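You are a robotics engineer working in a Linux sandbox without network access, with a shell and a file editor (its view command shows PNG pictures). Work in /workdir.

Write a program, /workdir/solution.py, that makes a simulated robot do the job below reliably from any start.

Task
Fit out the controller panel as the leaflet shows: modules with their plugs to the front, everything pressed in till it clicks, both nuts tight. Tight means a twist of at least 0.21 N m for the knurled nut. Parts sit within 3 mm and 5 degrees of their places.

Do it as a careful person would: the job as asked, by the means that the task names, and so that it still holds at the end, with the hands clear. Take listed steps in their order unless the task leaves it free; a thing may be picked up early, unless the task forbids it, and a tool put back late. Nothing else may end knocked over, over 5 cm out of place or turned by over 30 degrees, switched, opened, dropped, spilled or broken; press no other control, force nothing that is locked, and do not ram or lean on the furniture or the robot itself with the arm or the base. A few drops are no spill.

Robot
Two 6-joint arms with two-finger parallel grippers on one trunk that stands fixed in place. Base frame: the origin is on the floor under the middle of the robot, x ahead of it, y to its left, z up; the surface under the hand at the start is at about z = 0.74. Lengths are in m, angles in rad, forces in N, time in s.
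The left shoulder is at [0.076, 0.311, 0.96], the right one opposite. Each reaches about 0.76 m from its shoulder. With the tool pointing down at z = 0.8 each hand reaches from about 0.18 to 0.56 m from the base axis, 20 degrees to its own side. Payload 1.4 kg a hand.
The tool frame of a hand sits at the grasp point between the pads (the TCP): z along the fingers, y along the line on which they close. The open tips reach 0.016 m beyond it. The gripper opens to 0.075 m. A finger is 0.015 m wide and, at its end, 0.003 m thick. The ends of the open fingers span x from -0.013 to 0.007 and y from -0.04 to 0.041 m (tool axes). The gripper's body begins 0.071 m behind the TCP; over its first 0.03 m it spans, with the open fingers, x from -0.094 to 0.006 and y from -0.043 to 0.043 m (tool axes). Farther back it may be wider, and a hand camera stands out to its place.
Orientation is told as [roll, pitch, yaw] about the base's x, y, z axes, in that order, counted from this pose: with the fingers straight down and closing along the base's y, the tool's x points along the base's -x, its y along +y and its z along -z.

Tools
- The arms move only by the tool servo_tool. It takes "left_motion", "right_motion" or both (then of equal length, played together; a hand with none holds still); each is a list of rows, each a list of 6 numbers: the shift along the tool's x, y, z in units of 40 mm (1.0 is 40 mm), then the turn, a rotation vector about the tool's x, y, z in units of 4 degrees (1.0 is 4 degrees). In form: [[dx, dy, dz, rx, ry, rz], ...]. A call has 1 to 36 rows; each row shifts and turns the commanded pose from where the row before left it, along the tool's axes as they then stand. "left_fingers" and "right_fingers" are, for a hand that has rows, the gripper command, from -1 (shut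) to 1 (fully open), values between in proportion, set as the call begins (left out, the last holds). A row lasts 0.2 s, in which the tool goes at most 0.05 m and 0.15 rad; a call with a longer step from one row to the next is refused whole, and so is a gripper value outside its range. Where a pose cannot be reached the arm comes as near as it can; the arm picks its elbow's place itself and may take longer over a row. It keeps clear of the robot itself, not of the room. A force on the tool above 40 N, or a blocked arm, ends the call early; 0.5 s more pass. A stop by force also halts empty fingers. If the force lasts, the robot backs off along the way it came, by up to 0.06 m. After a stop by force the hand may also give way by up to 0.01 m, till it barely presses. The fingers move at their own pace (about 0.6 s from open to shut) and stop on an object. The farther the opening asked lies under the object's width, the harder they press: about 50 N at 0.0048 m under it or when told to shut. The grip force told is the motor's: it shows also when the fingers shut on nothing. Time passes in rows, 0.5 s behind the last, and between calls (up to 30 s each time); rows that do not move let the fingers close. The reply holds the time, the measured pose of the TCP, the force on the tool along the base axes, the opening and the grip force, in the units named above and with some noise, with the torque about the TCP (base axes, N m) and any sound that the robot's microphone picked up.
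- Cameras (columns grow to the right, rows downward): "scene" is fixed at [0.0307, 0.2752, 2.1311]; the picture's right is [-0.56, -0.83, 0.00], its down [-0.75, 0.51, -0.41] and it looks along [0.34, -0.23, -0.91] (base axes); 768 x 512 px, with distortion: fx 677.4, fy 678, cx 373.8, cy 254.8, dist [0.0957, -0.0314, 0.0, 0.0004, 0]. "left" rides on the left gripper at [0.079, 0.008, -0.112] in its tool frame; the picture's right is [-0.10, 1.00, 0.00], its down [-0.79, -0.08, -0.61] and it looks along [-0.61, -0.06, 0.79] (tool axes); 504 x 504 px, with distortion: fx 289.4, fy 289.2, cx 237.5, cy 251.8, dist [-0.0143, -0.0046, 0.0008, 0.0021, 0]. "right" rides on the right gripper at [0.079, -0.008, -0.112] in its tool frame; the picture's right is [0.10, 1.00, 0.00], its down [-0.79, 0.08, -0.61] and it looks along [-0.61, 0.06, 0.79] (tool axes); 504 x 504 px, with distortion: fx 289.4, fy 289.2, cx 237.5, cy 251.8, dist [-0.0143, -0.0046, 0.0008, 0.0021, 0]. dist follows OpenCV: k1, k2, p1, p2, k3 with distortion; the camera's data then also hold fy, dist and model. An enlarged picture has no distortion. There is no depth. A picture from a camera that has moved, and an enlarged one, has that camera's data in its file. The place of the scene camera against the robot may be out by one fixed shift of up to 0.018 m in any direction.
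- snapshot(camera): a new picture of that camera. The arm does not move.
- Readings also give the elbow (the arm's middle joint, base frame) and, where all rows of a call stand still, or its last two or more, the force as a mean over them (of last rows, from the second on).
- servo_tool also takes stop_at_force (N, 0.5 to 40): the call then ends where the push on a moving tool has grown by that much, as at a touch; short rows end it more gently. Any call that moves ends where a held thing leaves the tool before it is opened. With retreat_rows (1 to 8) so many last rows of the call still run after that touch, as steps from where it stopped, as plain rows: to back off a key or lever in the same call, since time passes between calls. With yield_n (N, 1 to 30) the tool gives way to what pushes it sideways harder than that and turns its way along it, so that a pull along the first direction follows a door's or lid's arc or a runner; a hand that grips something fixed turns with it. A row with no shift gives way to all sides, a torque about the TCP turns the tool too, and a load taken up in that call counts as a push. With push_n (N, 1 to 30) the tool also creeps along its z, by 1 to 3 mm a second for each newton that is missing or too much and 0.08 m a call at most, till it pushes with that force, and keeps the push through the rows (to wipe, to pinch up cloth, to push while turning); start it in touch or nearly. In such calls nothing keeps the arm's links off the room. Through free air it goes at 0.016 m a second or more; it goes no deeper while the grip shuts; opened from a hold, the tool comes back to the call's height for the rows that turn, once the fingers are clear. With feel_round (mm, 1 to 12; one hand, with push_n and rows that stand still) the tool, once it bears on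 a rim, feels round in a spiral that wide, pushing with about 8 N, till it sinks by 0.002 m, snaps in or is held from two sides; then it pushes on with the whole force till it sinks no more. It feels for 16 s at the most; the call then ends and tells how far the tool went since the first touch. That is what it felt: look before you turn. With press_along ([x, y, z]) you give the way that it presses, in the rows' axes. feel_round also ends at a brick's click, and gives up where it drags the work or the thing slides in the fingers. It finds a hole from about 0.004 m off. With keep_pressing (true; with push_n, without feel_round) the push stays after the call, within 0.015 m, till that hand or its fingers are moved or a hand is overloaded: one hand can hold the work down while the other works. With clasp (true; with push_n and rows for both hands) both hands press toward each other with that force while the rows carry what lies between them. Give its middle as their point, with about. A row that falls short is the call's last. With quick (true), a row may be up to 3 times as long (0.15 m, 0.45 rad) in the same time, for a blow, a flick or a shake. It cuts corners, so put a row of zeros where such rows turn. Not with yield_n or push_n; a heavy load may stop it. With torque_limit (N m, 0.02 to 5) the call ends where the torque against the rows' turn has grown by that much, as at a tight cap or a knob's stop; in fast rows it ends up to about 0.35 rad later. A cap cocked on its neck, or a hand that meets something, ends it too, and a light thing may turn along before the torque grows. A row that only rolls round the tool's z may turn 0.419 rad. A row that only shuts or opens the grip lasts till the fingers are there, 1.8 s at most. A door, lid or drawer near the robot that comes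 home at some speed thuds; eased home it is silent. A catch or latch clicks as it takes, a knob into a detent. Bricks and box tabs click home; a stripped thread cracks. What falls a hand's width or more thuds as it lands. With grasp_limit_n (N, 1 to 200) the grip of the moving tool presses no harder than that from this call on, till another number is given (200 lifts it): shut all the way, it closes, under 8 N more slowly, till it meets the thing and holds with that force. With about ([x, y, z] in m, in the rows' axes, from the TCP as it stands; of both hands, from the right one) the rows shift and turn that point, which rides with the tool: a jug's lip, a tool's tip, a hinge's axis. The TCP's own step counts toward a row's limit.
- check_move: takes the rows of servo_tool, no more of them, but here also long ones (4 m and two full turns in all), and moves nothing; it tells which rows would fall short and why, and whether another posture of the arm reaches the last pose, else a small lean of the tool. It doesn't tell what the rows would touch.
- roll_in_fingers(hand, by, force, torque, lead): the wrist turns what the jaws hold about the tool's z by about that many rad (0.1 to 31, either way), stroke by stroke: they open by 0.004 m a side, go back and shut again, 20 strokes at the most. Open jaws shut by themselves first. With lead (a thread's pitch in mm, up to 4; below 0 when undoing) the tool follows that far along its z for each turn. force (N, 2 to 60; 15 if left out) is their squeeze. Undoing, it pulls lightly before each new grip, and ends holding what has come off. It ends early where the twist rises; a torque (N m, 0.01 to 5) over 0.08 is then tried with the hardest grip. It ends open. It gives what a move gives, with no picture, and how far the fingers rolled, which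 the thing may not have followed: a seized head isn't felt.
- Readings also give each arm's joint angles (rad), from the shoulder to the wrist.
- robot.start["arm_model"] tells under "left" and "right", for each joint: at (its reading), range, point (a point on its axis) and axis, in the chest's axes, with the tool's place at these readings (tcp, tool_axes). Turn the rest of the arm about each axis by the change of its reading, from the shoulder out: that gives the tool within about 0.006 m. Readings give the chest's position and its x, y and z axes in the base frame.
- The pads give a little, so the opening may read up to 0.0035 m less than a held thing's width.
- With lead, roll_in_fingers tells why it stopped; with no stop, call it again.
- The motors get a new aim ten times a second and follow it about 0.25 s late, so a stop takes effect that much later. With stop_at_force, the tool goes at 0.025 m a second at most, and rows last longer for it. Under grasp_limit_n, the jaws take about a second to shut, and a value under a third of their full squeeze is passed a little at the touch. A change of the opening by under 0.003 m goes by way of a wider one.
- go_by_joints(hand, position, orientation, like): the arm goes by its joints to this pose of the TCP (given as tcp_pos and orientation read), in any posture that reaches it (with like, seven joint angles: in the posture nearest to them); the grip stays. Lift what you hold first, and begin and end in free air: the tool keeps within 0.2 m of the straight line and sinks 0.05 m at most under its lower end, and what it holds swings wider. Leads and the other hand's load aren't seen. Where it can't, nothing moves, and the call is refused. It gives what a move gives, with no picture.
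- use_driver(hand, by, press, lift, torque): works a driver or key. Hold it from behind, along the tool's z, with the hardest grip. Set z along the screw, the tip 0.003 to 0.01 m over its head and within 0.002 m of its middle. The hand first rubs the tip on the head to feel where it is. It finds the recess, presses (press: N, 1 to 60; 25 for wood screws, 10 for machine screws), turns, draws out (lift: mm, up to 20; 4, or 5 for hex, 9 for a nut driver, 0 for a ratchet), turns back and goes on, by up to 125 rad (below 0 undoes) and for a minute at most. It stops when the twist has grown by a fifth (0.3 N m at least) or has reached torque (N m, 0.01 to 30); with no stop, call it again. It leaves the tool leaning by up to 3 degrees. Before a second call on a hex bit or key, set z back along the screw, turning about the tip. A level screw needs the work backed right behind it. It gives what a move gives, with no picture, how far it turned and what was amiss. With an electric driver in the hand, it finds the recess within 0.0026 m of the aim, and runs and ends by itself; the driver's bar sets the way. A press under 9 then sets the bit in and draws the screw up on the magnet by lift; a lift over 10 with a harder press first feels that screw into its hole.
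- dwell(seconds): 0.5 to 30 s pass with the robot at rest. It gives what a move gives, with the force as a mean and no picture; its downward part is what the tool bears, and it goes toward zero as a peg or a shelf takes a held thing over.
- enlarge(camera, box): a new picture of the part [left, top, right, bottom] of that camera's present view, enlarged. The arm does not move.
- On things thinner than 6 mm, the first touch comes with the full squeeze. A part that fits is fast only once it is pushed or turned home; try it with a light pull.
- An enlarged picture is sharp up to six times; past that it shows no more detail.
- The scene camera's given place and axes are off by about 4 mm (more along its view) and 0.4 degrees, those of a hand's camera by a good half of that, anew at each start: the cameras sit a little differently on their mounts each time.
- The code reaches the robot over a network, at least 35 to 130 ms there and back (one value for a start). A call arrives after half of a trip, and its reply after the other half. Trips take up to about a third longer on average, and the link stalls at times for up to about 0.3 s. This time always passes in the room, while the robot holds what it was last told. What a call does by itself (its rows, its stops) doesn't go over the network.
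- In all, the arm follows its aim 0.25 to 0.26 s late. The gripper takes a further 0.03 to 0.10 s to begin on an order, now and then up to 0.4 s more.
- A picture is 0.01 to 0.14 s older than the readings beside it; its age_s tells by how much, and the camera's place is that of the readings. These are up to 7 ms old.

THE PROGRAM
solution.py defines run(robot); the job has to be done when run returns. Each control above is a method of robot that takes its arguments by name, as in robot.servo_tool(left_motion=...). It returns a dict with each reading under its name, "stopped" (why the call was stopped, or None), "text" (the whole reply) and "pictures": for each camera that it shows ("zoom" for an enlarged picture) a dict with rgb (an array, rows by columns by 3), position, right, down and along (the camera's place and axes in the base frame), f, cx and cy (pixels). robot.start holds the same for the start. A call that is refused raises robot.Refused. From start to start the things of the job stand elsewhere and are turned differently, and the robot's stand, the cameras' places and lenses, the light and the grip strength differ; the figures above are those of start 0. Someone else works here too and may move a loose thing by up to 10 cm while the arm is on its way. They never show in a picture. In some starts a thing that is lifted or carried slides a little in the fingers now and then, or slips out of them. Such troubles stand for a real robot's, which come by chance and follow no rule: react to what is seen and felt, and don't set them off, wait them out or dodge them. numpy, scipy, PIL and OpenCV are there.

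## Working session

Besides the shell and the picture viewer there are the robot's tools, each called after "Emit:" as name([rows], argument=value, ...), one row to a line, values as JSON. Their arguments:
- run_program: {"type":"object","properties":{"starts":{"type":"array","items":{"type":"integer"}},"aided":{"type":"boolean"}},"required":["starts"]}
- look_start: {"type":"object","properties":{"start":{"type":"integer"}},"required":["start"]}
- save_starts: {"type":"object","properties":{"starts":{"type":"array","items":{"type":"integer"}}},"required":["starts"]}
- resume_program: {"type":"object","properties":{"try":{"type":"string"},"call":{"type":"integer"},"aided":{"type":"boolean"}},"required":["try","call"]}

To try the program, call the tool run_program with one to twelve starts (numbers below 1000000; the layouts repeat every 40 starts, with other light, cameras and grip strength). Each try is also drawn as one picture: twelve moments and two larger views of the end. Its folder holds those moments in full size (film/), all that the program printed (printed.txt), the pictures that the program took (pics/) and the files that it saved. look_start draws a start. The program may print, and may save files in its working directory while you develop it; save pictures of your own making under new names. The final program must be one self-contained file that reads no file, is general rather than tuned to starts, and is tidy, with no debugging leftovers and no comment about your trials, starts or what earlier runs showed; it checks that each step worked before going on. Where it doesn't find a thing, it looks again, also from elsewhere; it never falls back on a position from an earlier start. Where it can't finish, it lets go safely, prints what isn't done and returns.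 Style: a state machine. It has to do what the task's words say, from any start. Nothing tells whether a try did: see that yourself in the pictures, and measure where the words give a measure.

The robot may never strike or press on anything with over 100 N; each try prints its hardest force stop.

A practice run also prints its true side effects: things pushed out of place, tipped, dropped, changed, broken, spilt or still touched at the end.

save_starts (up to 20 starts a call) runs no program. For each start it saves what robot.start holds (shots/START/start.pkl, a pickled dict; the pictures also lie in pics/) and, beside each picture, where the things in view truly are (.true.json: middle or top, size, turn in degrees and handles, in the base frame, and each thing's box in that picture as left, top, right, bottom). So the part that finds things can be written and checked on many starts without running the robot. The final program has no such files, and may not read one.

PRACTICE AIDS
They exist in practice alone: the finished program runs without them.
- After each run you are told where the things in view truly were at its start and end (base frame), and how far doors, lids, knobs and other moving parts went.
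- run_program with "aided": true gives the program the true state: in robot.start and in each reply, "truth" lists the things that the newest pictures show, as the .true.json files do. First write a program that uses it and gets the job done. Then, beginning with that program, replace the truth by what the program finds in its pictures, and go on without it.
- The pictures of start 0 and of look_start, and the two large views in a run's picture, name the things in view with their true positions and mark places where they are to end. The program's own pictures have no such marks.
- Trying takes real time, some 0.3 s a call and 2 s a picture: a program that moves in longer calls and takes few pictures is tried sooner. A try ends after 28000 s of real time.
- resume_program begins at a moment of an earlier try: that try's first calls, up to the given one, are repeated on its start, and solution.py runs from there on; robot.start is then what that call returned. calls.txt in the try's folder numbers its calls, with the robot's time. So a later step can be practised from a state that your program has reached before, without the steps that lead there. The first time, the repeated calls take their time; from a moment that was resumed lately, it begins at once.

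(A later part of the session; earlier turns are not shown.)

```bash
cd /workdir; cat src/e_hand.py; cat src/g_plan.py
```

```text
# ---------------------------------------------------------------- the hands

CLEAR_Z = TABLE_Z + 0.125
SEEN = 0.55


class Trouble(Exception):
    """A move was cut short, or the load was lost."""


class Blocked(Trouble):
    """The tool fell too far behind its aim."""


class Hand(Arm):
    """An arm with its gripper and its camera, among the things on the table."""

    def __init__(self, robot, side, things):
        super().__init__(robot, side)
        self.things = things
        self.way = 1 if side == "left" else -1
        self.lens = Picture(robot.start["pictures"][side])
        self.mount = inv(self.chain.pose(self.q)) @ self.lens.pose
        self.load = self.hold = None
        self.parked = False

    # ------------------------------------------------------------ seeing

    def picture(self, points=None, margin=22):
        """A picture from the hand's camera: the whole view, or enlarged around the points."""
        if points is None:
            return Picture(self.robot.snapshot(camera=self.side)["pictures"][self.side], self.pose @ self.mount)
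        self.lens.pose = self.pose @ self.mount
        pixels = self.lens.project(points)
        low, high = pixels.min(0) - margin, pixels.max(0) + margin
        side = np.clip((high - low).max(), 110, self.lens.size.min())
        corner = np.clip((low + high - side) / 2, 0, self.lens.size - side)
        reply = self.robot.enlarge(camera=self.side, box=[int(v) for v in np.r_[corner, corner + side]])
        return Picture(reply["pictures"]["zoom"], self.pose @ self.mount, np.sqrt(self.lens.size.min() / side))

    def close_up(self, part, *poses):
        return self.picture(np.vstack([apply(pose, part.shape.corners) for pose in poses]), 40)

    def calibrate(self):
        """Finds how the camera truly sits on the hand from its view of the fingers."""
        doubt = doubt_of(2.5, 0.25)
        for opening in (FULL_OPENING, 30):
            self.grip(opening)
            edges = finger_edges(self.opening * MM)
            picture = self.picture(apply(self.pose, edges.table[:, :3]), 10)
            picture.pose = self.mount
            fit = find_pose([picture], edges, np.eye(4), doubt, picture.eye, good=1)
            if fit.score > SEEN:
                self.mount, doubt = inv(fit.pose) @ self.mount, fit.doubt + doubt_of(0.2, 0.02)

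    def in_front(self, thing, error):
        """What may hide a part of the thing from the camera, to which the table seems moved by an error."""
        pose = self.pose
        others = [(gripper_shape(round(self.opening), False), pose, 0.6 * MM)]
        for other in self.things:
            if other is self.load and other is not thing:
                others.append((other.shape, pose @ self.hold, 0.8 * MM))
            elif other is not thing and other.pose is not None:
                others.append((other.shape, error @ other.pose, min(3 * MM, np.sqrt(other.doubt[0, 0])) - 0.2 * MM))
        return others

    def find(self, thing, picture, guess, doubt, point, error=np.eye(4)):
        picture.pose = self.pose @ self.mount
        return find_pose([picture], thing.shape, guess, doubt, point, self.in_front(thing, error))

    def sight(self, thing, picture, point=None):
        """Looks for a thing near its known pose and learns from it where the thing and the hand are."""
        point = thing.pose[:3, 3] if point is None else point
        doubt = self.doubt_at(point) + thing.doubt
        fit = self.find(thing, picture, thing.pose, doubt, point)
        if fit.score < SEEN and not thing.loose:
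            fit = self.find(thing, picture, thing.pose, 6 * doubt, point)
        if fit.score < SEEN:
            return False
        miss = gap_at(thing.pose, fit.pose, point)
        surprise = miss @ np.linalg.solve(doubt + fit.doubt, miss) / 25
        if surprise > 1 and thing.loose:
            thing.doubt = thing.doubt + np.outer(miss, miss)
        elif surprise > 1:
            self.doubt[:6, :6] += np.diag([2e-3, 3e-3, 3e-3, 9e-3, 6e-3, 6e-3]) ** 2 * min(surprise, 6)
        self.correct(thing, fit, point)
        return True

    def sight_load(self, picture, slide, twist, error=np.eye(4), least=SEEN):
        """Finds how the load lies in the fingers, where it may have slid by so many mm and degrees.
        Where the opening is no wider than the load, its sides lie flat on the pads."""
        body = self.load.shape.solids[0][2]
        axis = self.hold[:3, np.abs(self.hold[1, :3]).argmax()]
        flat = nudged(self.hold, np.r_[0, 0, 0, turn_between(axis * np.sign(axis[1]), np.eye(3)[1])], np.zeros(3))
        sides = apply(flat, body)[:, 1]
        pose = self.pose
        if self.opening < np.ptp(sides) / MM + 0.3:
            hold = frame((0, -sides.mean(), 0)) @ flat
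            doubt = doubt_of((slide, 0.6, slide), (0.7, twist, 0.7), pose[:3, :3])
        else:
            hold, doubt = self.hold, doubt_of((slide, 1.5, slide), 2 * twist, pose[:3, :3])
        fit = self.find(self.load, picture, pose @ hold, doubt, pose[:3, 3], error)
        if fit.score > least:
            self.hold = inv(pose) @ fit.pose
        return fit.score > least

    def load_in_place(self):
        """Where the load is against the panel, from one close picture; None if the picture doesn't show it."""
        part, panel = self.load, self.load.panel
        picture = self.close_up(part, self.pose @ self.hold, part.goal)
        fit = self.find(panel, picture, panel.pose, doubt_of(2, 0.6), part.goal[:3, 3])
        if fit.score < SEEN:
            return None
        error = fit.pose @ inv(panel.pose)
        if not self.sight_load(picture, 1, 1, error):
            self.sight_load(picture, 5, 8, error, 0.72)
        return inv(error) @ self.pose @ self.hold

    # ------------------------------------------------------------ moving

    def send(self, aims, opening=None, still=0, **options):
        self.parked = False
        super().send(aims, opening, still, **options)
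        if self.load and ("left the tool" in self.stop or self.opening < 4):
            self.load = None
            raise Trouble("the part slipped out of the fingers")
        if self.stop:
            raise (Blocked if "blocked" in self.stop else Trouble)(self.stop)

    def grip(self, opening, **options):
        self.send(self.aim, opening, still=1, **options)

    def lift(self, height, speed=0.4):
        self.glide([raised(self.pose, height * MM)], speed)

    def aloft(self, pose):
        """The pose, raised as far as needed for the gripper and its load to pass over all parts."""
        lowest = apply(pose, gripper_shape(round(self.opening)).corners)[:, 2].min()
        if self.load:
            lowest = min(lowest, apply(pose @ self.hold, self.load.shape.corners)[:, 2].min())
        return raised(pose, max(0.0, CLEAR_Z - lowest))

    def travel(self, goal, opening=None, still=2):
        """Goes up, across and down to the goal."""
        first, last = self.aloft(self.pose), self.aloft(goal)
        ends = self.solve(np.array([first, last]))
        across = [self.aloft(self.pose_at(q, self.sense)) for q in np.linspace(*ends, 7)[1:-1]]
        self.glide([first] + across + [last, goal], opening=opening, still=still)

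    def park(self):
        if not self.parked:
            self.travel(frame((0.2, 0.42 * self.way, 0.9)) @ leaning(0.9 * self.way, -10 * DEG), still=0)
            self.parked = True

    def look_at(self, point):
        """Goes to where the camera looks down on a point of the table; gives its picture."""
        outward = point[:2] - self.chain.points[0, :2]
        poses = np.array([frame((*(point[:2] - back * unit(outward)), height))
                          @ leaning(np.arctan2(outward[1], outward[0]), np.arctan2(back + 0.05, 0.33) - 32 * DEG)
                          for back, height in ((0.04, 0.92), (0.12, 0.92), (0.2, 0.91), (0.28, 0.9), (0.36, 0.89))])
        self.travel(poses[np.argmax(np.minimum(self.slack(poses), 0.15))], FULL_OPENING, still=3)
        return self.picture()

    def relax(self):
        """Takes the push off, so that nothing jumps when the fingers open."""
        rest = self.q + self.lag[:, 0]
        self.send([(self.aim + rest) / 2, rest])

    def release(self, margin, step=(0, 0, 0)):
        """Opens the fingers by so many mm, while the tool gives way by a step."""
        self.load = None
        posture = self.q + np.linalg.solve(self.chain.jacobian(self.q, self.pose[:3, 3]), np.r_[step, 0, 0, 0])
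        self.send(self.aims_for([posture]) if np.any(step) else self.aim, self.opening + margin, still=1)


class Descent:
    """A short way straight down onto a pose of the tool. It is run again and again in the same manner,
    so that the joints' friction errs alike each time and the miss that was seen can be taken out."""

    SPOTS = np.mgrid[-16:17, -16:17].transpose(1, 2, 0) * 0.25 * MM

    def __init__(self, hand, goal, point):
        self.hand, self.point = hand, point
        self.path = hand.solve(np.array([raised(goal, height * MM) for height in (14, 10, 6, 2, -2)]))
        self.jacobian = hand.chain.jacobian(self.path[-1], point)
        travel = self.path[-1] - self.path[0]
        leftward = self.jacobian[:2].T @ [np.sin(self.path[-1, 0]), np.cos(self.path[-1, 0])]
        way = np.sign(np.where(np.abs(travel) > 6e-3, travel, leftward + travel))
        rest, width = hand.lag.T
        self.lead = rest + width * way
        self.swing = way * (2 * width + np.where(np.abs(travel) > 6e-3, 0, 8e-3))
        self.runs = 0
        # For each spot near the goal, the odds that the hole is truly there; and the spot to try next.
        self.odds = np.exp(-(self.SPOTS ** 2 / (1.3 * MM, 0.9 * MM) / (2.6 * MM, 1.8 * MM)).sum(-1))
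        self.spot = np.zeros(2)

    def pushing(self, force, torque=(0, 0, 0), step=(0, 0, 0)):
        """The aim at which the tool, moved on by a step, pushes with this force."""
        return (self.path[-1] + self.lead + np.linalg.solve(self.jacobian, np.r_[step, 0, 0, 0])
                + self.hand.bend(self.path[-1], force, self.point, torque))

    def run(self, force=3.0):
        hand, top = self.hand, self.path[0] + self.lead
        rising = [hand.q + hand.lag[:, 0], (hand.q + self.path[0]) / 2 + self.lead - 0.7 * self.swing]
        hand.send(rising[self.runs == 0:] + [top - self.swing, top - self.swing, top - self.swing / 3]
                  + list(self.path + self.lead) + [self.pushing(-share * force * UP) for share in (0.5, 1)])
        self.runs += 1

    def take_out(self, miss):
        """Notes that the part didn't go in at this miss, and aims the next run at the likeliest spot."""
        self.odds *= 1 - 0.9 * np.exp(-(np.linalg.norm(self.SPOTS - miss[:2], axis=-1) / MM) ** 4)
        self.spot = self.SPOTS.reshape(-1, 2)[ndimage.gaussian_filter(self.odds, 2.5).argmax()]
        error = np.r_[miss[:2] - self.spot, 0, miss[3:]]
        self.lead = self.lead - np.linalg.solve(self.jacobian, error) * (0.9 if self.runs < 2 else 0.7)

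    def press(self, force, step, steer=(0, 0), wiggle=0.0, twist=0.0):
        """Pushes down with a force that swells and ebbs again, while the tool moves on by a step.
        It steers and wiggles sideways by so many newtons, and twists to and fro by so many newton metres."""
        swell = np.r_[0, 0.25, 0.5, 0.75, 0.95, [1, 0.92] * (4 if wiggle else 1), 1]
        aims = []
        for i, (grown, share) in enumerate(zip(swell, np.linspace(0, 1, len(swell)))):
            sway = wiggle * (share < 1) * np.array([np.sin(1.25 * i), 0.7 * np.sin(0.75 * i)])
            aims.append(self.pushing((*(np.multiply(steer, 1 - share) + sway), -4 - (force - 4) * grown),
                                     UP * twist * np.sin(0.9 * i) * (share < 1), np.multiply(step, min(1, i / 3))))
        aims += [self.pushing(-ebb * UP, step=step) for ebb in np.linspace(force, 3, 4)[1:]]
        with contextlib.suppress(Blocked):
            self.hand.send(aims)


class Strokes:
    """Turns a nut by swinging the leaning gripper clockwise about its stud, over the widest free arc."""

    OPENING = 48
    TORQUE = 0.6

    def __init__(self, hands, nut, terrain):
        self.axis = nut.goal[:3, 3]
        arcs = []
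        for hand, lean in itertools.product(hands, range(15, 46, 5)):
            tool = leaning(0, lean * DEG)
            x, _, z = apply(tool, PAD).T
            grip = shift(-x[np.abs(z - z.min() - 7) < 5].mean(), 0, 3.5 - z.min()) @ tool
            poses = np.array([nut.goal @ yawed(heading * DEG) @ grip for heading in np.arange(120, -121, -7.5)])
            free = np.isfinite(strain(hand, poses, self.OPENING, terrain)) & (hand.slack(raised(poses, 9 * MM)) > 0.14)
            runs = ndimage.label(free)[0]
            arc = poses[free & (runs == np.bincount(runs[free], minlength=1).argmax())]
            spare = max(0, len(arc) - 21) // 2
            arcs.append((len(arc) - 2 * spare - lean / 4, hand, arc[spare:len(arc) - spare]))
        _, self.hand, self.arc = max(arcs, key=lambda entry: entry[0])
        self.lead = np.zeros(6)

    def start(self, height):
        return raised(self.arc[0], height * MM)

    def line_up(self, height):
        """Brings the open fingers to the start of the arc, unless they are there."""
        if np.linalg.norm(gap(self.hand.pose, self.start(height))[:3]) > 4.5 * MM:
            self.hand.glide([self.start(height)], 0.2)

    def turn(self, height):
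        """One stroke on the nut at so many mm over its seat, with a grip that slips once the nut is down."""
        hand = self.hand
        postures = hand.solve(raised(self.arc[1:], height * MM))
        aims = hand.aims_for(postures) + [hand.bend(q, -1.5 * UP, self.axis) for q in postures]
        hand.send([hand.aim, *aims], 0, grasp_limit_n=12)

    def go_back(self, height):
        """Opens the fingers and swings them back to the start of the arc."""
        hand = self.hand
        done = 1 + int(np.argmin([np.linalg.norm(gap(pose, hand.pose)[3:]) for pose in self.arc]))
        back = [*raised(self.arc[:done][::-1], (height + 3) * MM), self.start(height + 1.5), self.start(height)]
        postures = hand.solve(np.array(back))
        aims = hand.aims_for(postures) + np.linspace(0, 1, len(back))[:, None] * self.lead
        hand.send([hand.aim, *aims], self.OPENING, grasp_limit_n=200)
        self.lead = np.clip(self.lead + 0.6 * np.clip(postures[-1] - hand.q, -0.01, 0.01), -0.02, 0.02)

    def tighten(self):
        """Twists the nut with a firm grip and a set torque; tells whether it has come to stand against that."""
        hand = self.hand
        hand.send(hand.aim, 0, still=3)
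        if hand.opening < 22:
            return False
        first, standing = hand.pose, 0
        while standing < 2 and gap(first, hand.pose)[5] > -45 * DEG:
            rest, width = hand.lag.T
            rates = np.linalg.solve(hand.chain.jacobian(hand.q, self.axis), np.r_[0, 0, 0, -UP])
            twist = hand.bend(hand.q, (0, 0, 0), self.axis, -self.TORQUE * UP)
            before = hand.pose
            hand.send([hand.q + rest + width * np.clip(rates / 0.15, -1, 1) + twist] * 2)
            standing = standing + 1 if gap(before, hand.pose)[5] > -1.0 * DEG else 0
        hand.relax()
        return standing == 2 and hand.opening > 22


# ---------------------------------------------------------------- planning a move

class Terrain:
    """The heights of the things on the table, each grown by a few margins."""

    MARGINS = (0, 2, 5, 12)

    def __init__(self, things):
        heights = np.zeros((np.ptp(WORK_AREA, axis=0) / MM).astype(int), np.uint8)
        solids = [apply(thing.pose, solid[2]) for thing in things if thing.pose is not None
                  for solid in thing.shape.solids]
        for points in sorted(solids, key=lambda points: points[:, 2].max()):
            hull = cv2.convexHull(np.round((points[:, :2] - WORK_AREA[0])[:, ::-1] / MM * 8).astype(np.int32))
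            cv2.fillConvexPoly(heights, hull, round((points[:, 2].max() - TABLE_Z) / MM), cv2.LINE_8, 3)
        heights = cv2.erode(heights, np.ones((2, 2)))
        discs = [cv2.getStructuringElement(cv2.MORPH_ELLIPSE, (2 * m + 1, 2 * m + 1)) for m in self.MARGINS]
        self.heights = [cv2.dilate(heights, disc) for disc in discs]

    def crowding(self, poses, points):
        """For each pose, into how many of the margins the points reach."""
        counts = [np.zeros(0, int)]
        last = np.array(self.heights[0].shape) - 1
        for first in range(0, len(poses), 300):
            some = poses[first:first + 300, :3]
            places = np.float32((some[..., :3] @ points.T + some[..., 3:] - np.r_[WORK_AREA[0], TABLE_Z][:, None]) / MM)
            pose, point = np.nonzero(places[:, 2] < self.heights[0].max() + 6)
            x, y, z = places[pose, :, point].T
            cells = (x + 1).astype(int).clip(0, last[0]), (y + 1).astype(int).clip(0, last[1])
            counts.append(sum(np.bincount(pose[z < heights[cells] + np.where(heights[cells] > 0, margin / 3, 0) - 0.3],
                                          minlength=len(some)) > 0
                              for margin, heights in zip(self.MARGINS, self.heights)))
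        return np.concatenate(counts)

    def veiling(self, eyes, points):
        """For each eye, the share of the points that it can't see."""
        rays = points + np.linspace(0.04, 1, 25)[:, None, None] * (eyes[:, None, None] - points)
        x, y, z = np.moveaxis((rays - np.r_[WORK_AREA[0], TABLE_Z]) / MM, -1, 0)
        last = np.array(self.heights[0].shape) - 1
        tops = self.heights[0][(x + 1).astype(int).clip(0, last[0]), (y + 1).astype(int).clip(0, last[1])]
        return (z < tops - 1.0).any(1).mean(1)


class Grips:
    """Ways to grip a part: the tool's poses in the part's frame before and after the fingers shut."""

    def __init__(self, rows):
        self.rows = rows
        self.entry, self.held = (np.reshape([row[i] for row in rows], (-1, 4, 4)) for i in (0, 1))
        self.span, self.width, self.cost = (np.array([row[i] for row in rows], float) for i in (2, 3, 4))

    def only(self, indices):
        return Grips([self.rows[i] for i in indices])


@functools.lru_cache(maxsize=None)
def grips_of(kind, up, fine=True):
    """The grips on a part that lies with this axis upward; the coarse ones are enough for looking ahead."""
    body = kind.make(PAINT["grey"]).solids[0][2]
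    level = np.roll(up, 1)
    rows = []
    for heading in np.arange(0, 360, 90 if kind is not NUT else 15 if fine else 360) * DEG:
        forward = turned_about(np.array(up), heading, level)
        box = frame(body.mean(0), np.c_[forward, np.cross(up, forward), up])
        length, width, height = np.ptp(apply(inv(box), body), axis=0) / MM
        depths = [depth for depth in kind.depths if depth < height + 6] or [height - 1]
        if width > 60:
            continue
        for lean in range(-60, 71, 5 if fine else 15):
            tool = leaning(0, lean * DEG)
            x, _, z = apply(tool, PAD).T
            for depth in depths if fine else depths[::2]:
                lift = height / 2 - depth - z.min()
                touching = np.abs(z + lift) < height / 2
                for ahead in np.array([0, -0.15, -0.3, 0.15] if fine and kind is not NUT else [0]) * length:
                    forth = ahead - x[touching].mean()
                    area = (touching & (np.abs(x + forth) < length / 2)).sum() * 1.5 ** 2
                    cost = ((max(depths) - depth) / 6 + abs(ahead) / 10 + abs(lean - 20) / 40 + max(0, 140 - area) / 60)
                    for skew in kind.skews if fine else [0]:
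                        span = min(width / np.cos(skew * DEG) + 1.7 * depth * abs(np.tan(skew * DEG)), 62)
                        entry, held = (box @ shift(ahead) @ yawed(angle) @ shift(forth - ahead, 0, lift) @ tool
                                       for angle in (skew * DEG, 0))
                        rows.append((entry, held, round(span), round(width), cost + abs(skew) / 12, (heading, lean)))
    return Grips(rows)


class Move:
    """One hand takes a part with a grip and brings it to a target, which is its seat or a stand on the table."""

    def __init__(self, hand, grip, target, cost):
        self.hand, self.target, self.cost = hand, target, cost
        self.entry, self.held, self.span, self.width = grip[:4]


def strain(hand, poses, openings, terrain, least_slack=0.05):
    """How awkward each tool pose is; endless where it is out of reach or the gripper would hit something."""
    openings = np.broadcast_to(openings, poses.shape[:-2])
    slack = np.minimum(hand.slack(poses), hand.slack(raised(poses, 40 * MM)) + 0.03)
    cost = np.where(slack > least_slack, 8 * np.maximum(0.25 - slack, 0), np.inf)
    for opening in np.unique(openings[np.isfinite(cost)]):
        shape = gripper_shape(round(opening))
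        these = np.isfinite(cost) & (openings == opening)
        cost[these] += np.where((poses[these][:, 2, :3] @ shape.corners.T).min(1) + poses[these][:, 2, 3]
                                < TABLE_Z, np.inf, 0)
        these &= np.isfinite(cost)
        cost[these] += np.array([0, 0.2, 0.8, 2, np.inf])[terrain.crowding(poses[these], shape.skin)]
    return cost


def lenient_strain(hand, poses, openings, terrain):
    """The strain, where poses that are only just out of bounds may be taken at a price."""
    return np.minimum(strain(hand, poses, openings, terrain),
                      4 + strain(hand, raised(poses, 3 * MM), openings - 3, terrain, 0.01))


def with_blindness(costs, hand, poses, part, pose, terrain):
    """The costs of tool poses, raised where the hand's camera would have a poor view of the part at a pose."""
    corners = apply(pose, part.shape.solids[0][2])
    corners = corners[::max(1, len(corners) // 8)]
    these = np.isfinite(costs)
    eyes = (poses[these] @ hand.mount)[:, :3, 3]
    hidden = terrain.veiling(eyes, np.vstack([corners, (corners + corners.mean(0)) / 2]))
    costs[these] += 1.5 * hidden + 6 * hidden ** 4
    return costs


def seats_of(part):
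    """The poses in which the hand may leave a part at its place, with what each costs."""
    if part.kind is NUT:
        return np.array([part.goal @ shift(z=NUT.catch) @ yawed(yaw * DEG) for yaw in range(0, 360, 15)]), np.zeros(24)
    seats = [(np.eye(4), 0)]
    if part.kind is MODULE:
        seats += [(shift(z=6) @ frame(R=turn([roll * DEG, 0, 0])), abs(roll) / 3) for roll in (-4.5, 4.5, 6)]
    else:
        seats += [(shift(z=8), 0.3)] if part.kind is BAR else [(shift(z=2.5), 1.5)]
        seats += [(seat @ yawed(np.pi), cost) for seat, cost in seats]
    return np.array([part.goal @ seat for seat, _ in seats]), np.array([cost for _, cost in seats])


def seating_cost(hand, part, held, widths, terrain, judge=strain):
    """For each seat and each grip, how awkward it is to leave the part there. A nut's top has to be in view."""
    seats, costs = seats_of(part)
    poses = seats[:, None] @ held
    unseen = (part.kind is NUT) & (poses[..., 2, 2] > -np.cos(44 * DEG))
    costs = np.where(unseen, np.inf, judge(hand, poses, widths + 2, terrain) + costs[:, None])
    return seats, with_blindness(costs, hand, raised(poses, 5 * MM), part, raised(seats[0], 5 * MM), terrain)


def stands_for(part, terrain, any_way):
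    """Poses on the free table near the robot in which a part can be put down."""
    turns = [(0, 0, 0)] if part.kind is not FUSE else []
    if any_way and part.kind.foot:
        turns += [(90, 0, 0), (-90, 0, 0), (0, 90, 0), (0, -90, 0)]
    stands = [frame((x, y, TABLE_Z - (part.shape.corners @ R.T)[:, 2].min()), turn(UP * yaw * DEG) @ R)
              for R in (turn(np.array(rotvec) * DEG) for rotvec in turns)
              for x in (0.36, 0.43) for y in np.linspace(-0.24, 0.24, 5)
              for yaw in range(0, 360, 30)]
    stands = np.reshape(stands, (-1, 4, 4))
    footprint = part.shape.skin[::4]
    return stands[terrain.crowding(stands + np.outer(np.r_[UP, 0], (0, 0, 0, 0.2 * MM)), footprint) == 0]


class Planner:
    """Finds the next move that brings a part nearer to its seat, among the other things as they lie."""

    def __init__(self, hands, part, things, failures):
        self.hands, self.part, self.failures = hands, part, failures
        self.terrain = Terrain([thing for thing in things if thing is not part])
        self.known_stands = {}

    def takes(self, hand, grips):
        """What each grip costs on the part as it lies; more where one like it has come to nothing."""
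        poses = self.part.footing @ grips.entry
        costs = grips.cost + strain(hand, poses, grips.span + 8, self.terrain)
        for move in self.failures:
            costs += (move.hand is hand) * ((grips.entry * move.entry)[:, :3, :3].sum((1, 2)) > 1 + 2 * np.cos(0.3))
        return with_blindness(costs, hand, raised(poses, 25 * MM), self.part, self.part.pose, self.terrain)

    def to_seat(self):
        """The best move straight to the seat, if there is one."""
        moves = []
        for hand in self.hands:
            grips = grips_of(self.part.kind, upward_axis(self.part.pose))
            seats, _ = seats_of(self.part)
            grips = grips.only(np.flatnonzero((hand.slack(seats[:, None] @ grips.held) > 0.05).any(0)))
            taking = self.takes(hand, grips)
            grips, taking = grips.only(np.flatnonzero(np.isfinite(taking))), taking[np.isfinite(taking)]
            seats, seating = seating_cost(hand, self.part, grips.held, grips.width, self.terrain)
            moves.append(self.cheapest(hand, grips, seats, taking + seating))
        return min(filter(None, moves), key=lambda move: move.cost, default=None)

    @staticmethod
    def cheapest(hand, grips, targets, costs):
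        if not np.isfinite(costs).any():
            return None
        target, grip = np.unravel_index(costs.argmin(), costs.shape)
        return Move(hand, grips.rows[grip], targets[target], costs.min())

    def stands(self, any_way):
        """The stands, and for each what the way on from there to the seat costs."""
        if any_way in self.known_stands:
            return self.known_stands[any_way]
        stands = stands_for(self.part, self.terrain, any_way)
        grips = Grips([row for up in {upward_axis(stand) for stand in stands}
                       for row in grips_of(self.part.kind, up, False).rows])
        onward = np.full(len(stands), np.inf)
        links = [(grips.cost + strain(hand, stands[:, None] @ grips.held, grips.span + 8, self.terrain),
                  seating_cost(hand, self.part, grips.held, grips.width, self.terrain)[1].min(0))
                 for hand in self.hands]
        for _ in range(3):
            for handling, seating in links:
                rest = np.minimum(seating, 5 + (handling + onward[:, None]).min(0, initial=np.inf))
                onward = np.minimum(onward, (handling + rest).min(1, initial=np.inf))
        self.known_stands[any_way] = stands, onward
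        return stands, onward

    def to_stand(self, any_way):
        """The best move to a stand from which the part can go on, if there is one."""
        stands, onward = self.stands(any_way)
        stands, onward = stands[np.isfinite(onward)], onward[np.isfinite(onward)]
        moves = []
        for hand in self.hands:
            grips = grips_of(self.part.kind, upward_axis(self.part.pose))
            taking = self.takes(hand, grips)
            best = {grips.rows[i][5]: i for i in np.argsort(-taking) if np.isfinite(taking[i])}
            grips, taking = grips.only(best.values()), taking[list(best.values())]
            leaving = strain(hand, stands[:, None] @ grips.held, grips.span + 8, self.terrain)
            moves.append(self.cheapest(hand, grips, stands, 4 + taking + leaving + 0.7 * onward[:, None]))
        return min(filter(None, moves), key=lambda move: move.cost, default=None)

    def next_move(self):
        return self.to_seat() or self.to_stand(False) or self.to_stand(True)

    @staticmethod
    def present_grip(hand):
        held, width = inv(hand.hold), round(hand.opening + 1)
        return Grips([(held, held, width, width, 0.0)])

    def load_to_seat(self, hand):
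        """The best move to the seat for the part as it lies in the fingers, if there is one."""
        grips = self.present_grip(hand)
        seats, costs = seating_cost(hand, self.part, grips.held, grips.width, self.terrain, lenient_strain)
        return self.cheapest(hand, grips, seats, costs)

    def load_to_stand(self, hand):
        """The best move to a stand for the part as it lies in the fingers, if there is one."""
        grips = self.present_grip(hand)
        for any_way, limit in ((False, np.inf), (True, np.inf), (True, 50)):
            stands, onward = self.stands(any_way)
            leaving = lenient_strain(hand, stands[:, None] @ grips.held, grips.width + 8, self.terrain)
            move = self.cheapest(hand, grips, stands, leaving + np.minimum(onward, limit)[:, None])
            if move is not None:
                return move
        return None
```

```bash
cd /workdir; cat src/h_job.py
```

```text
# ---------------------------------------------------------------- the job

FOUND = 0.56
CLICK_FORCES = (16, 20, 24)
TOP_GRIP = 6.5


class Job:
    """The state machine. Each state is a method that does one step, checks it and gives the next state."""

    def __init__(self, robot):
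        self.robot = robot
        self.panel = Thing("panel", panel_shape())
        self.waiting = parts_list(self.panel)
        self.fixtures = [Thing("plug rack", rack_shape(192, 9)), Thing("fuse rack", rack_shape(114, 14)),
                         Thing("rest", rest_shape())]
        self.things = [self.panel] + self.fixtures + self.waiting
        self.hands = [Hand(robot, side, self.things) for side in HANDS]
        self.scene_fix = np.eye(4)
        self.ghosts = []
        self.failures = []
        self.tries = collections.Counter()
        self.part = self.hand = self.planner = self.move = self.origin = None
        self.descent = self.miss = self.strokes = self.heights = None

    def run(self):
        state = self.survey
        while state is not None:
            self.tries[state.__name__] += 1
            if self.tries[state.__name__] > (80 if state in (self.land, self.adjust, self.push, self.screw) else 12):
                state = self.finish
            try:
                state = state()
            except (Trouble, self.robot.Refused) as trouble:
                print(f"{state.__name__}: {trouble}")
                state = None if state == self.finish else self.recover

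    # ------------------------------------------------------------ looking

    def scene_view(self):
        """The scene camera's view of the work area, sharpened by enlarged pictures, with both arms out of the way."""
        for hand in self.hands:
            hand.park()
        whole = Picture(self.robot.snapshot(camera="scene")["pictures"]["scene"])
        pixels = whole.project([(x, y, TABLE_Z + 0.02) for x in (0.31, 0.83) for y in (-0.48, 0.48)])
        low, high = pixels.min(0).clip(0, whole.size), pixels.max(0).clip(0, whole.size)
        size = whole.size * whole.focal[0] * 0.75 * MM / np.linalg.norm(whole.eye - (0.57, 0, TABLE_Z))
        counts = np.ceil((high - low) / (0.9 * size)).astype(int)
        pictures = [whole]
        for corner in itertools.product(*map(np.linspace, low, high - size, counts)):
            reply = self.robot.enlarge(camera="scene", box=[int(v) for v in np.r_[corner, corner + size]])
            pictures.append(Picture(reply["pictures"]["zoom"]))
        for picture in pictures:
            picture.pose = self.scene_fix @ picture.pose
        return Overview(pictures)

    def search_for(self, things, view, doubt, ghosts=()):
        """Searches a view for the things, the larger and the brighter ones first, and notes those that it shows."""
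        order = ["module", "rack", "bar", "relay", "fuse", "plug", "nut", "rest"]
        old = {thing: thing.pose for thing in things}
        for thing in things:
            thing.pose = None
        for thing in sorted(things, key=lambda thing: (order.index(thing.name.split()[-1]), "white" not in thing.name)):
            fit = search(view, thing, [other for other in self.things if other.pose is not None] + list(ghosts))
            lenience = 0.04 * min(self.tries["find"], 3) * (old[thing] is None)
            if fit.score > (FOUND - lenience if thing.loose else 0.35):
                thing.lies(fit.pose, fit.doubt + doubt)
        for kind in (MODULE, PLUG):
            self.tell_grey_from_white([part for part in self.waiting if part in things and part.pose is not None
                                       and part.kind is kind and part.colour in ("grey", "white")], view)
        for thing, pose in old.items():
            if thing.pose is None and pose is not None and not any(
                    other.pose is not None and other.loose and np.linalg.norm(other.pose[:3, 3] - pose[:3, 3]) < 15 * MM
                    for other in self.things):
                thing.pose = pose

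    @staticmethod
    def tell_grey_from_white(pair, view):
        if len(pair) == 2:
            grey, white = (view.lightness(part.shape, part.pose) for part in pair)
            if grey > 1.1 * white > 20:
                pair[0].pose, pair[1].pose = pair[1].pose, pair[0].pose

    def search_by_hand(self, hand, point):
        """Looks down on a point of the table with a hand's camera and searches there for what is missing."""
        self.use(hand)
        picture = hand.look_at(np.asarray(point))
        hand.sight(self.panel, picture)
        picture.pose = hand.pose @ hand.mount
        missing = [thing for thing in self.things if thing.pose is None]
        self.search_for(missing, Overview([picture]), doubt_of((6, 6, 1), (0.5, 0.5, 2)))

    def use(self, hand):
        self.hand = hand
        for other in self.hands:
            if other is not hand:
                other.park()

    def survey(self):
        """Finds the panel, and by it how the scene camera truly stands, and then all other things."""
        view = self.scene_view()
        fit = search(view, self.panel, [])
        if fit.score < 0.45:
            return self.survey_by_hand
        seen = fit_pose([view], self.panel.shape, fit.pose, doubt_of((10, 10, 12), (0.5, 0.5, 1)), (), (7, 4, 3, 3)).pose
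        self.panel.lies(frame((*seen[:2, 3], TABLE_Z)) @ yawed(yaw_of(seen)), doubt_of(0.15, 0.07))
        self.scene_fix = self.panel.pose @ inv(seen)
        view.pose = self.scene_fix @ view.pose
        for things in (self.things[1:], [part for part in self.waiting if part.kind is BAR]):
            self.search_for(things, view, doubt_of((2.5, 2.5, 0.3), (0.3, 0.3, 2)))
        return self.calibrate

    def survey_by_hand(self):
        """Looks for the panel with the hands' cameras, where the scene camera doesn't show it."""
        for hand, y in itertools.product(self.hands, (0.05, 0.25)):
            self.use(hand)
            fit = search(Overview([hand.look_at(np.array([0.55, y * hand.way]))]), self.panel, [])
            if fit.score > 0.4:
                self.panel.lies(frame((*fit.pose[:2, 3], TABLE_Z)) @ yawed(yaw_of(fit.pose)), doubt_of(0.15, 0.07))
                return self.calibrate
        return self.finish

    def calibrate(self):
        """Lets each hand learn how its camera sits and how far its arm is out, by looking at the panel."""
        for hand in self.hands:
            self.use(hand)
            hand.calibrate()
            seen = 0
            for x, y, z, lean in ((-105, 100, 190, 10), (-25, 30, 140, 35)):
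                hand.travel(self.panel.pose @ shift(x, y * hand.way, z) @ leaning(0, lean * DEG), FULL_OPENING, 3)
                seen += hand.sight(self.panel, hand.picture())
            if not seen:
                return self.survey
        return self.tour

    def find(self):
        """Looks for all waiting parts anew with the scene camera."""
        self.search_for(list(self.waiting), self.scene_view(), doubt_of((3, 3, 0.3), (0.3, 0.3, 2)), self.ghosts)
        return self.tour

    def tour(self):
        """Goes over the table with the hands' cameras for as long as a part is missing."""
        spots = [(0.52, 0.32), (0.68, 0.3), (0.55, 0.03), (0.36, 0.12), (0.36, 0.42)]
        aside = turned_about(UP, 2.4 * self.tries["tour"], np.array([0.03, 0, 0]))[:2]
        for (x, y), hand in itertools.product(spots, self.hands):
            if all(part.pose is not None for part in self.waiting):
                break
            self.search_by_hand(hand, (x, y * hand.way) + aside)
        return self.choose

    def look_around(self):
        """The part isn't where it was known to be: looks for it around there."""
        part = self.part
        ghost = Thing("ghost", part.shape, True).lies(part.pose)
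        part.pose = None
        self.search_by_hand(self.hand, ghost.pose[:2, 3])
        if part.pose is not None:
            return self.choose
        self.ghosts = self.ghosts[-3:] + [ghost]
        return self.find

    # ------------------------------------------------------------ choosing

    def choose(self):
        """Takes up the next part in the leaflet's order; of two like parts, the one that is easier to get."""
        if not self.waiting:
            return self.finish
        self.part = part = self.waiting[0]
        twin = next((other for other in self.waiting[1:] if other.name == part.name and other.pose is not None), None)
        if twin is not None:
            efforts = []
            for _ in range(2):
                efforts.append(self.effort(part))
                self.swap(part, twin)
            if efforts[1] < efforts[0] or part.pose is None:
                self.swap(part, twin)
        return self.find if part.pose is None else self.way_home() or self.plan

    def effort(self, part):
        if part.pose is not None and np.linalg.norm(part.pose[:2, 3] - part.goal[:2, 3]) < 10 * MM:
            return 0.0
        move = None if part.pose is None else self.plan_for(part).next_move()
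        return np.inf if move is None else move.cost

    def way_home(self):
        """The state that brings the part home if it already stands in its place."""
        if self.part.started and self.tries["press"] < 6:
            return self.reach_nut if self.part.kind is NUT else self.press
        return None

    @staticmethod
    def swap(part, twin):
        part.pose, part.doubt, twin.pose, twin.doubt = twin.pose, twin.doubt, part.pose, part.doubt

    def plan_for(self, part, things=None):
        return Planner(self.hands, part, self.things if things is None else things, self.failures)

    def plan(self):
        """Finds a move for the part or, where loose parts are in the way, for one of these."""
        self.planner = self.plan_for(self.part)
        if self.part is self.waiting[0]:
            self.move = self.planner.next_move()
        else:
            self.move = self.planner.to_stand(False) or self.planner.to_stand(True)
        if self.move is not None:
            self.use(self.move.hand)
            return self.approach
        move = self.plan_for(self.part, [thing for thing in self.things if not thing.loose]).next_move()
        if move is not None:
            poses = np.array([self.part.footing @ move.entry, move.target @ move.held])
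            for other in self.waiting:
                if other is not self.part and not np.isfinite(
                        strain(move.hand, poses, [move.span + 8, move.width + 2], Terrain([other]))).all():
                    self.part = other
                    return self.plan
        return self.find

    # ------------------------------------------------------------ picking up

    def above(self, height):
        """The tool's pose for the planned grip, raised till the fingertips are so many mm over the part."""
        pose = self.part.footing @ self.move.entry
        top = apply(self.part.pose, self.part.shape.corners)[:, 2].max()
        return raised(pose, top + height * MM - apply(pose, PAD * MM)[:, 2].min())

    def approach(self):
        """Goes over the part and makes sure that it is still there."""
        hand, part, move = self.hand, self.part, self.move
        openings = np.minimum(move.span + np.array([18, 13, 8]), FULL_OPENING)
        costs = strain(hand, np.array([part.footing @ move.entry] * 3), openings, self.planner.terrain)
        hand.travel(self.above(25), openings[np.argmin(costs + [0, 0.3, 1])])
        planned = part.pose
        if not hand.sight(part, hand.picture()):
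            self.failures.append(move)
            return self.look_around
        moved = gap(planned, part.pose)
        still = np.linalg.norm(moved[:3]) < 8 * MM and np.linalg.norm(moved[3:]) < 10 * DEG
        return self.way_home() or (self.pick if still else self.plan)

    def pick(self):
        """Lowers the fingers around the part, shuts them and lifts it. For a flat one they bear on the table."""
        hand, part, move = self.hand, self.part, self.move
        self.failures.append(move)
        hand.sounds.clear()
        for height in (6, 3):
            hand.glide([self.above(height)], 0.5 if height > 3 else 0.2)
            if not hand.sight(part, hand.close_up(part, part.pose)):
                return self.look_around
            aside = (inv(self.above(height)) @ hand.pose)[1, 3] / MM
            if abs(aside) < (hand.opening - move.span) / 2 - 2.5:
                break
        entry = part.footing @ move.entry
        hand.glide([entry], 0.2)
        short = gap(entry, hand.pose)[2]
        if short > 1.5 * MM:
            hand.glide([raised(entry, -0.5 * short)], 0.2)
        if gap(entry, hand.pose)[2] > 5 * MM:
            hand.lift(30)
            return self.plan
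        if apply(entry, PAD * MM)[:, 2].min() < TABLE_Z + 4.5 * MM:
            hand.send(hand.aim + np.outer((0.5, 1), hand.bend(hand.q, -2.5 * UP, entry[:3, 3])))
        slide = (inv(hand.pose) @ entry)[:3, 3] * (1, 0, 1)
        hand.send(hand.aim, 0, still=3)
        if not move.width - 4.5 < hand.opening < move.width + 7:
            hand.grip(min(move.span + 12, FULL_OPENING))
            hand.lift(30)
            return self.look_around
        hand.load, hand.hold = part, frame(slide) @ inv(move.held)
        self.origin, part.pose = part.footing, None
        hand.lift(45, 0.5)
        picture = hand.close_up(part, hand.pose @ hand.hold)
        if not hand.sight_load(picture, 3, 3):
            hand.sight_load(picture, 8, 15)
        return self.carry

    def carry(self):
        """Chooses where to take the part, as it now lies in the fingers."""
        self.move = self.planner.load_to_seat(self.hand)
        return self.set_down if self.move is None else self.hover

    def set_down(self):
        """Stands the part on the table, to be taken anew."""
        hand, part = self.hand, self.part
        move = self.planner.load_to_stand(hand)
        target = self.origin if move is None else move.target
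        hand.travel(raised(target, 25 * MM) @ inv(hand.hold))
        hand.sight_load(hand.close_up(part, hand.pose @ hand.hold), 3, 4)
        hand.glide([raised(target, 14 * MM) @ inv(hand.hold)], 0.3)
        Descent(hand, target @ inv(hand.hold), target[:3, 3]).run(2.0)
        hand.relax()
        spot = (hand.pose @ hand.hold)[:3, 3]
        part.lies(frame((*spot[:2], target[2, 3]), target[:3, :3]), doubt_of((6, 6, 0.5), (0.7, 0.7, 4)))
        hand.release(8)
        hand.lift(30)
        return self.choose

    # ------------------------------------------------------------ fitting

    def over_seat(self, height):
        """The part's pose so many mm above where it first touches the panel."""
        part, target = self.part, self.move.target
        return raised(target, part.goal[2, 3] + (part.kind.touch + height) * MM - target[2, 3])

    def hover(self):
        """Brings the part over its seat and measures both."""
        hand, part = self.hand, self.part
        point = self.over_seat(0)[:3, 3]
        hand.travel(self.over_seat(32) @ inv(hand.hold))
        picture, hold = hand.picture(), hand.hold
        seen = hand.sight_load(picture, 2, 2) or hand.sight_load(picture, 8, 15)
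        if not (hand.sight(self.panel, picture, point) and seen):
            return self.back_off
        if np.linalg.norm(gap(hold, hand.hold)[3:]) > 6 * DEG:
            return self.carry
        hand.glide([self.over_seat(15) @ inv(hand.hold)], 0.3)
        picture = hand.close_up(part, hand.pose @ hand.hold, part.goal)
        hand.sight(self.panel, picture, point)
        hand.sight_load(picture, 1, 1)
        self.descent = Descent(hand, self.over_seat(0) @ inv(hand.hold), point)
        return self.land

    def sunk(self, miss):
        """How many mm the part is in at such a miss; for the bar, at its higher end."""
        return -miss[2] / MM - BAR_HOLE * abs(miss[3]) * (self.part.kind is BAR)

    def land(self):
        """Lands the part lightly on its socket and looks whether it is in, or near enough to be pushed in."""
        kind, descent = self.part.kind, self.descent
        descent.run()
        pose = self.hand.load_in_place()
        if pose is None:
            return self.back_off
        self.miss = gap(self.over_seat(0), pose)
        if kind is NUT:
            return self.push if self.sunk(self.miss) > 2.5 else self.adjust
        aside = np.abs(self.miss[:2] - descent.spot).max() / MM + abs(self.miss[5]) * BAR_HOLE * (kind is BAR)
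        return self.push if self.sunk(self.miss) > 1.5 or aside < 1.5 + 0.1 * descent.runs else self.adjust

    def adjust(self):
        if self.descent.runs >= (12 if self.part.kind is NUT else 8):
            return self.back_off
        self.descent.take_out(self.miss)
        return self.land

    def back_off(self):
        """Lifts the part off to begin again, every other time with a new grip."""
        self.hand.relax()
        self.hand.lift(25)
        return self.hover if self.tries["back_off"] % 2 else self.set_down

    def push(self):
        """Pushes the part in, harder and with a wiggle if need be. One that came in aslant only goes partway."""
        hand, kind, descent = self.hand, self.part.kind, self.descent
        aslant = tilt_of(self.move.target) > 1 * DEG
        if kind is BAR:
            forces, depth, enough, least = (6, 7), kind.touch, 14, 9
        elif kind is NUT:
            forces, depth, enough, least = (5, 5), kind.touch - kind.catch, 7, 4.5
        elif aslant:
            forces, depth, enough, least = (7, 8), kind.touch - kind.catch, 3, 2.5
        else:
            forces, depth, enough, least = CLICK_FORCES, kind.touch, np.inf, min(3.5, kind.touch - kind.catch - 0.3)
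        aside = self.miss[:2] - descent.spot
        sunk = self.sunk(self.miss)
        for i, force in enumerate(forces):
            if sunk > 1.5:
                step, steer = -UP * (depth - 2) * MM, (0, 0)
            else:
                step, steer = np.zeros(3), -2 * aside / max(np.linalg.norm(aside), 1 * MM)
            descent.press(force, step, steer, 1.5 * (i > 0), 0.15 * (i > 0 and kind is BAR))
            if hand.heard("snap"):
                return self.let_go
            pose = hand.load_in_place()
            sunk = sunk if pose is None else self.sunk(gap(self.over_seat(0), pose))
            if sunk > enough or i > 0 and sunk < least:
                break
        if sunk < least:
            return self.adjust
        return self.regrip if aslant else self.let_go

    def regrip(self):
        """Takes the module that stands aslant in its bay by its very top, where the fingers clear its neighbour."""
        hand, part = self.hand, self.part
        hand.relax()
        part.lies(hand.pose @ hand.hold, doubt_of(2, 2))
        hand.release(5)
        for look in range(4):
            excess = (part.kind.height - TOP_GRIP) * MM - apply(inv(part.pose) @ hand.pose, PAD * MM)[:, 2].min()
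            if look and abs(excess) < 1.2 * MM:
                break
            hand.glide([frame(part.pose[:3, 2] * excess) @ hand.pose], 0.2)
            picture = hand.close_up(part, part.pose)
            fit = hand.find(part, picture, part.pose, doubt_of(2, 2), hand.pose[:3, 3])
            part.pose = fit.pose if fit.score > SEEN else part.pose
        hand.send(hand.aim, 0, still=2)
        if abs(hand.opening - self.move.width + 1) > 3:
            hand.grip(self.move.width + 5)
            hand.lift(25)
            return self.check
        hand.load, hand.hold = part, inv(hand.pose) @ part.pose
        picture = hand.close_up(part, part.pose, part.goal)
        hand.sight(self.panel, picture, part.goal[:3, 3])
        hand.sight_load(picture, 2, 2)
        self.move.target = part.goal
        self.miss = gap(self.over_seat(0), hand.pose @ hand.hold)
        self.descent = Descent(hand, self.over_seat(0) @ inv(hand.hold), self.over_seat(0)[:3, 3])
        return self.push

    def let_go(self):
        """Opens the fingers and lifts them off; beside a module's neighbour, no wider than need be."""
        hand, part = self.hand, self.part
        hand.relax()
        part.lies(hand.pose @ hand.hold, doubt_of(2, 2))
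        if part.kind is MODULE:
            hand.release(3.5, -part.goal[:3, 1] * MM)
        else:
            hand.release(5)
        hand.lift(32)
        return self.reach_nut if part.kind is NUT else self.check

    def check(self):
        """Looks whether the part sits in its place, and whether it has clicked."""
        hand, part = self.hand, self.part
        seat = part.nearest_seat(part.pose)
        picture = hand.close_up(part, seat, raised(seat, 10 * MM))
        hand.sight(self.panel, picture, seat[:3, 3])
        clicked = hand.heard("snap")
        guess = seat if clicked or part.kind is BAR else between(seat, part.pose, 0.8)
        fit = hand.find(part, picture, guess, doubt_of((1, 1, 3), 2), seat[:3, 3])
        if fit.score < SEEN:
            return self.fitted if clicked else self.look_around
        part.pose = fit.pose
        off = part.off_seat(fit.pose)
        if not part.started:
            return self.fitted if clicked and off[2] < 4.5 * MM else self.plan
        if clicked or off[2] < 1.5 * MM and (part.kind is BAR or self.tries["press"] >= 3):
            return self.fitted
        return self.way_home() or self.plan

    def press(self):
        """Presses a part home that stands in its place. The fingertips stand apart on it, so that it can't rock."""
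        part = self.part
        length, width, _ = np.ptp(part.shape.solids[0][2], axis=0) / MM
        opening = max(width - 11, 0)
        spot = np.array([np.clip(70 * part.pose[2, 0], -length / 5, length / 5), 0, part.kind.height]) * MM
        top = apply(part.pose, spot)
        righting = (apply(part.nearest_seat(part.pose), spot) - top) * (1, 1, 0)
        tools = [leaning(yaw_of(self.panel.pose) + yaw * DEG, lean * DEG)
                 for yaw in range(-30, 31, 15) for lean in range(10, 61, 5)]
        poses = np.array([frame(top) @ shift(*-apply(tool, FINGER_TIP)) @ tool for tool in tools])
        terrain = Terrain([thing for thing in self.things if thing is not part])
        costs = [strain(hand, raised(poses, 2 * MM), opening, terrain) + (hand is not self.hand)
                 + 3 * poses[:, 2, 2] + np.abs(poses[:, 0, 1]) for hand in self.hands]
        side, best = np.unravel_index(np.argmin(costs), np.shape(costs))
        hand = self.hands[side]
        self.use(hand)
        hand.travel(raised(poses[best], 16 * MM), opening)
        hand.sight(self.panel, hand.picture(), top)
        descent = Descent(hand, poses[best], top)
        hand.sounds.clear()
        descent.run()
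        for i, force in enumerate((8, 8) if part.kind is BAR else CLICK_FORCES[:2]):
            if not hand.heard("snap"):
                descent.press(force, 0.6 * righting, wiggle=1.5 * i)
        hand.relax()
        hand.glide([raised(hand.pose, 20 * MM)], 0.4, 40)
        return self.check

    # ------------------------------------------------------------ the nuts

    def measure_nut(self):
        """How many mm the nut stands over its seat; None where it isn't seen on its stud."""
        hand, part = self.hand, self.part
        picture = hand.close_up(part, part.pose, part.goal)
        hand.sight(self.panel, picture, part.pose[:3, 3])
        fit = hand.find(part, picture, part.pose, doubt_of((0.7, 0.7, 2.5), 1), part.pose[:3, 3])
        if fit.score < 0.8 * SEEN:
            return None
        part.pose = raised(part.goal, fit.pose[2, 3] - part.goal[2, 3])
        return (part.pose[2, 3] - part.goal[2, 3]) / MM

    def reach_nut(self):
        """Brings the open fingers around the nut on its stud."""
        part = self.part
        part.lies(raised(part.goal, np.clip(part.pose[2, 3] - part.goal[2, 3], 0, NUT.catch * MM)), doubt_of(2, 2))
        self.strokes = Strokes(self.hands, part, Terrain([thing for thing in self.things if thing is not part]))
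        self.use(self.strokes.hand)
        self.hand.travel(self.strokes.start(NUT.catch + 22), Strokes.OPENING)
        height = self.measure_nut()
        if height is None:
            return self.look_around
        self.hand.glide([self.strokes.start(height + 6)], 0.3)
        self.hand.sight(self.panel, self.hand.close_up(part, part.pose), part.pose[:3, 3])
        self.hand.glide([self.strokes.start(height)], 0.2)
        self.heights = [height]
        return self.screw

    def screw(self):
        """Gives the nut a stroke and watches it sink."""
        heights = self.heights
        self.strokes.line_up(heights[-1])
        self.strokes.turn(heights[-1])
        self.strokes.go_back(heights[-1])
        height = self.measure_nut()
        if height is None:
            self.hand.lift(30)
            return self.reach_nut
        heights.append(height)
        return self.tighten if len(heights) > 2 and heights[-3] - height < 0.4 and height < 1.5 else self.screw

    def tighten(self):
        """Twists the nut tight; screws on where it turns out not to be down yet."""
        height = self.heights[-1]
        self.strokes.line_up(height)
        if not self.strokes.tighten():
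            self.strokes.go_back(height)
            return self.screw
        self.hand.grip(Strokes.OPENING)
        self.hand.lift(40)
        return self.fitted

    def fitted(self):
        """Counts the part as one with the panel from now on."""
        self.panel.shape = self.panel.shape.joined(self.part.shape, self.part.seat)
        self.waiting.remove(self.part)
        self.things.remove(self.part)
        self.tries.clear()
        self.failures.clear()
        return self.choose

    # ------------------------------------------------------------ trouble and the end

    def recover(self):
        """After a move was cut short or the load was lost: backs off upward and carries on from there."""
        hand = self.hand
        if hand is None or self.panel.pose is None:
            return self.survey
        if hand.load and hand.heard("snap"):
            return self.let_go
        opening = None if hand.load else min(hand.opening + 8, FULL_OPENING)
        hand.send(hand.q + hand.lag[:, 0], opening, grasp_limit_n=200)
        hand.glide([hand.aloft(raised(hand.pose, 20 * MM))], 0.5)
        return self.carry if hand.load else self.choose

    def finish(self):
        """Tells what isn't done, puts down what a hand still holds and takes both hands away."""
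        if self.waiting:
            print("Not done:", ", ".join(part.name for part in self.waiting))
        else:
            print("The panel is fitted out.")
        with contextlib.suppress(Trouble):
            if self.hand is not None and self.hand.load:
                self.set_down()
        for hand in self.hands:
            if hand.parked:
                continue
            hand.release(8)
            hand.park()


def run(robot):
    Job(robot).run()
```

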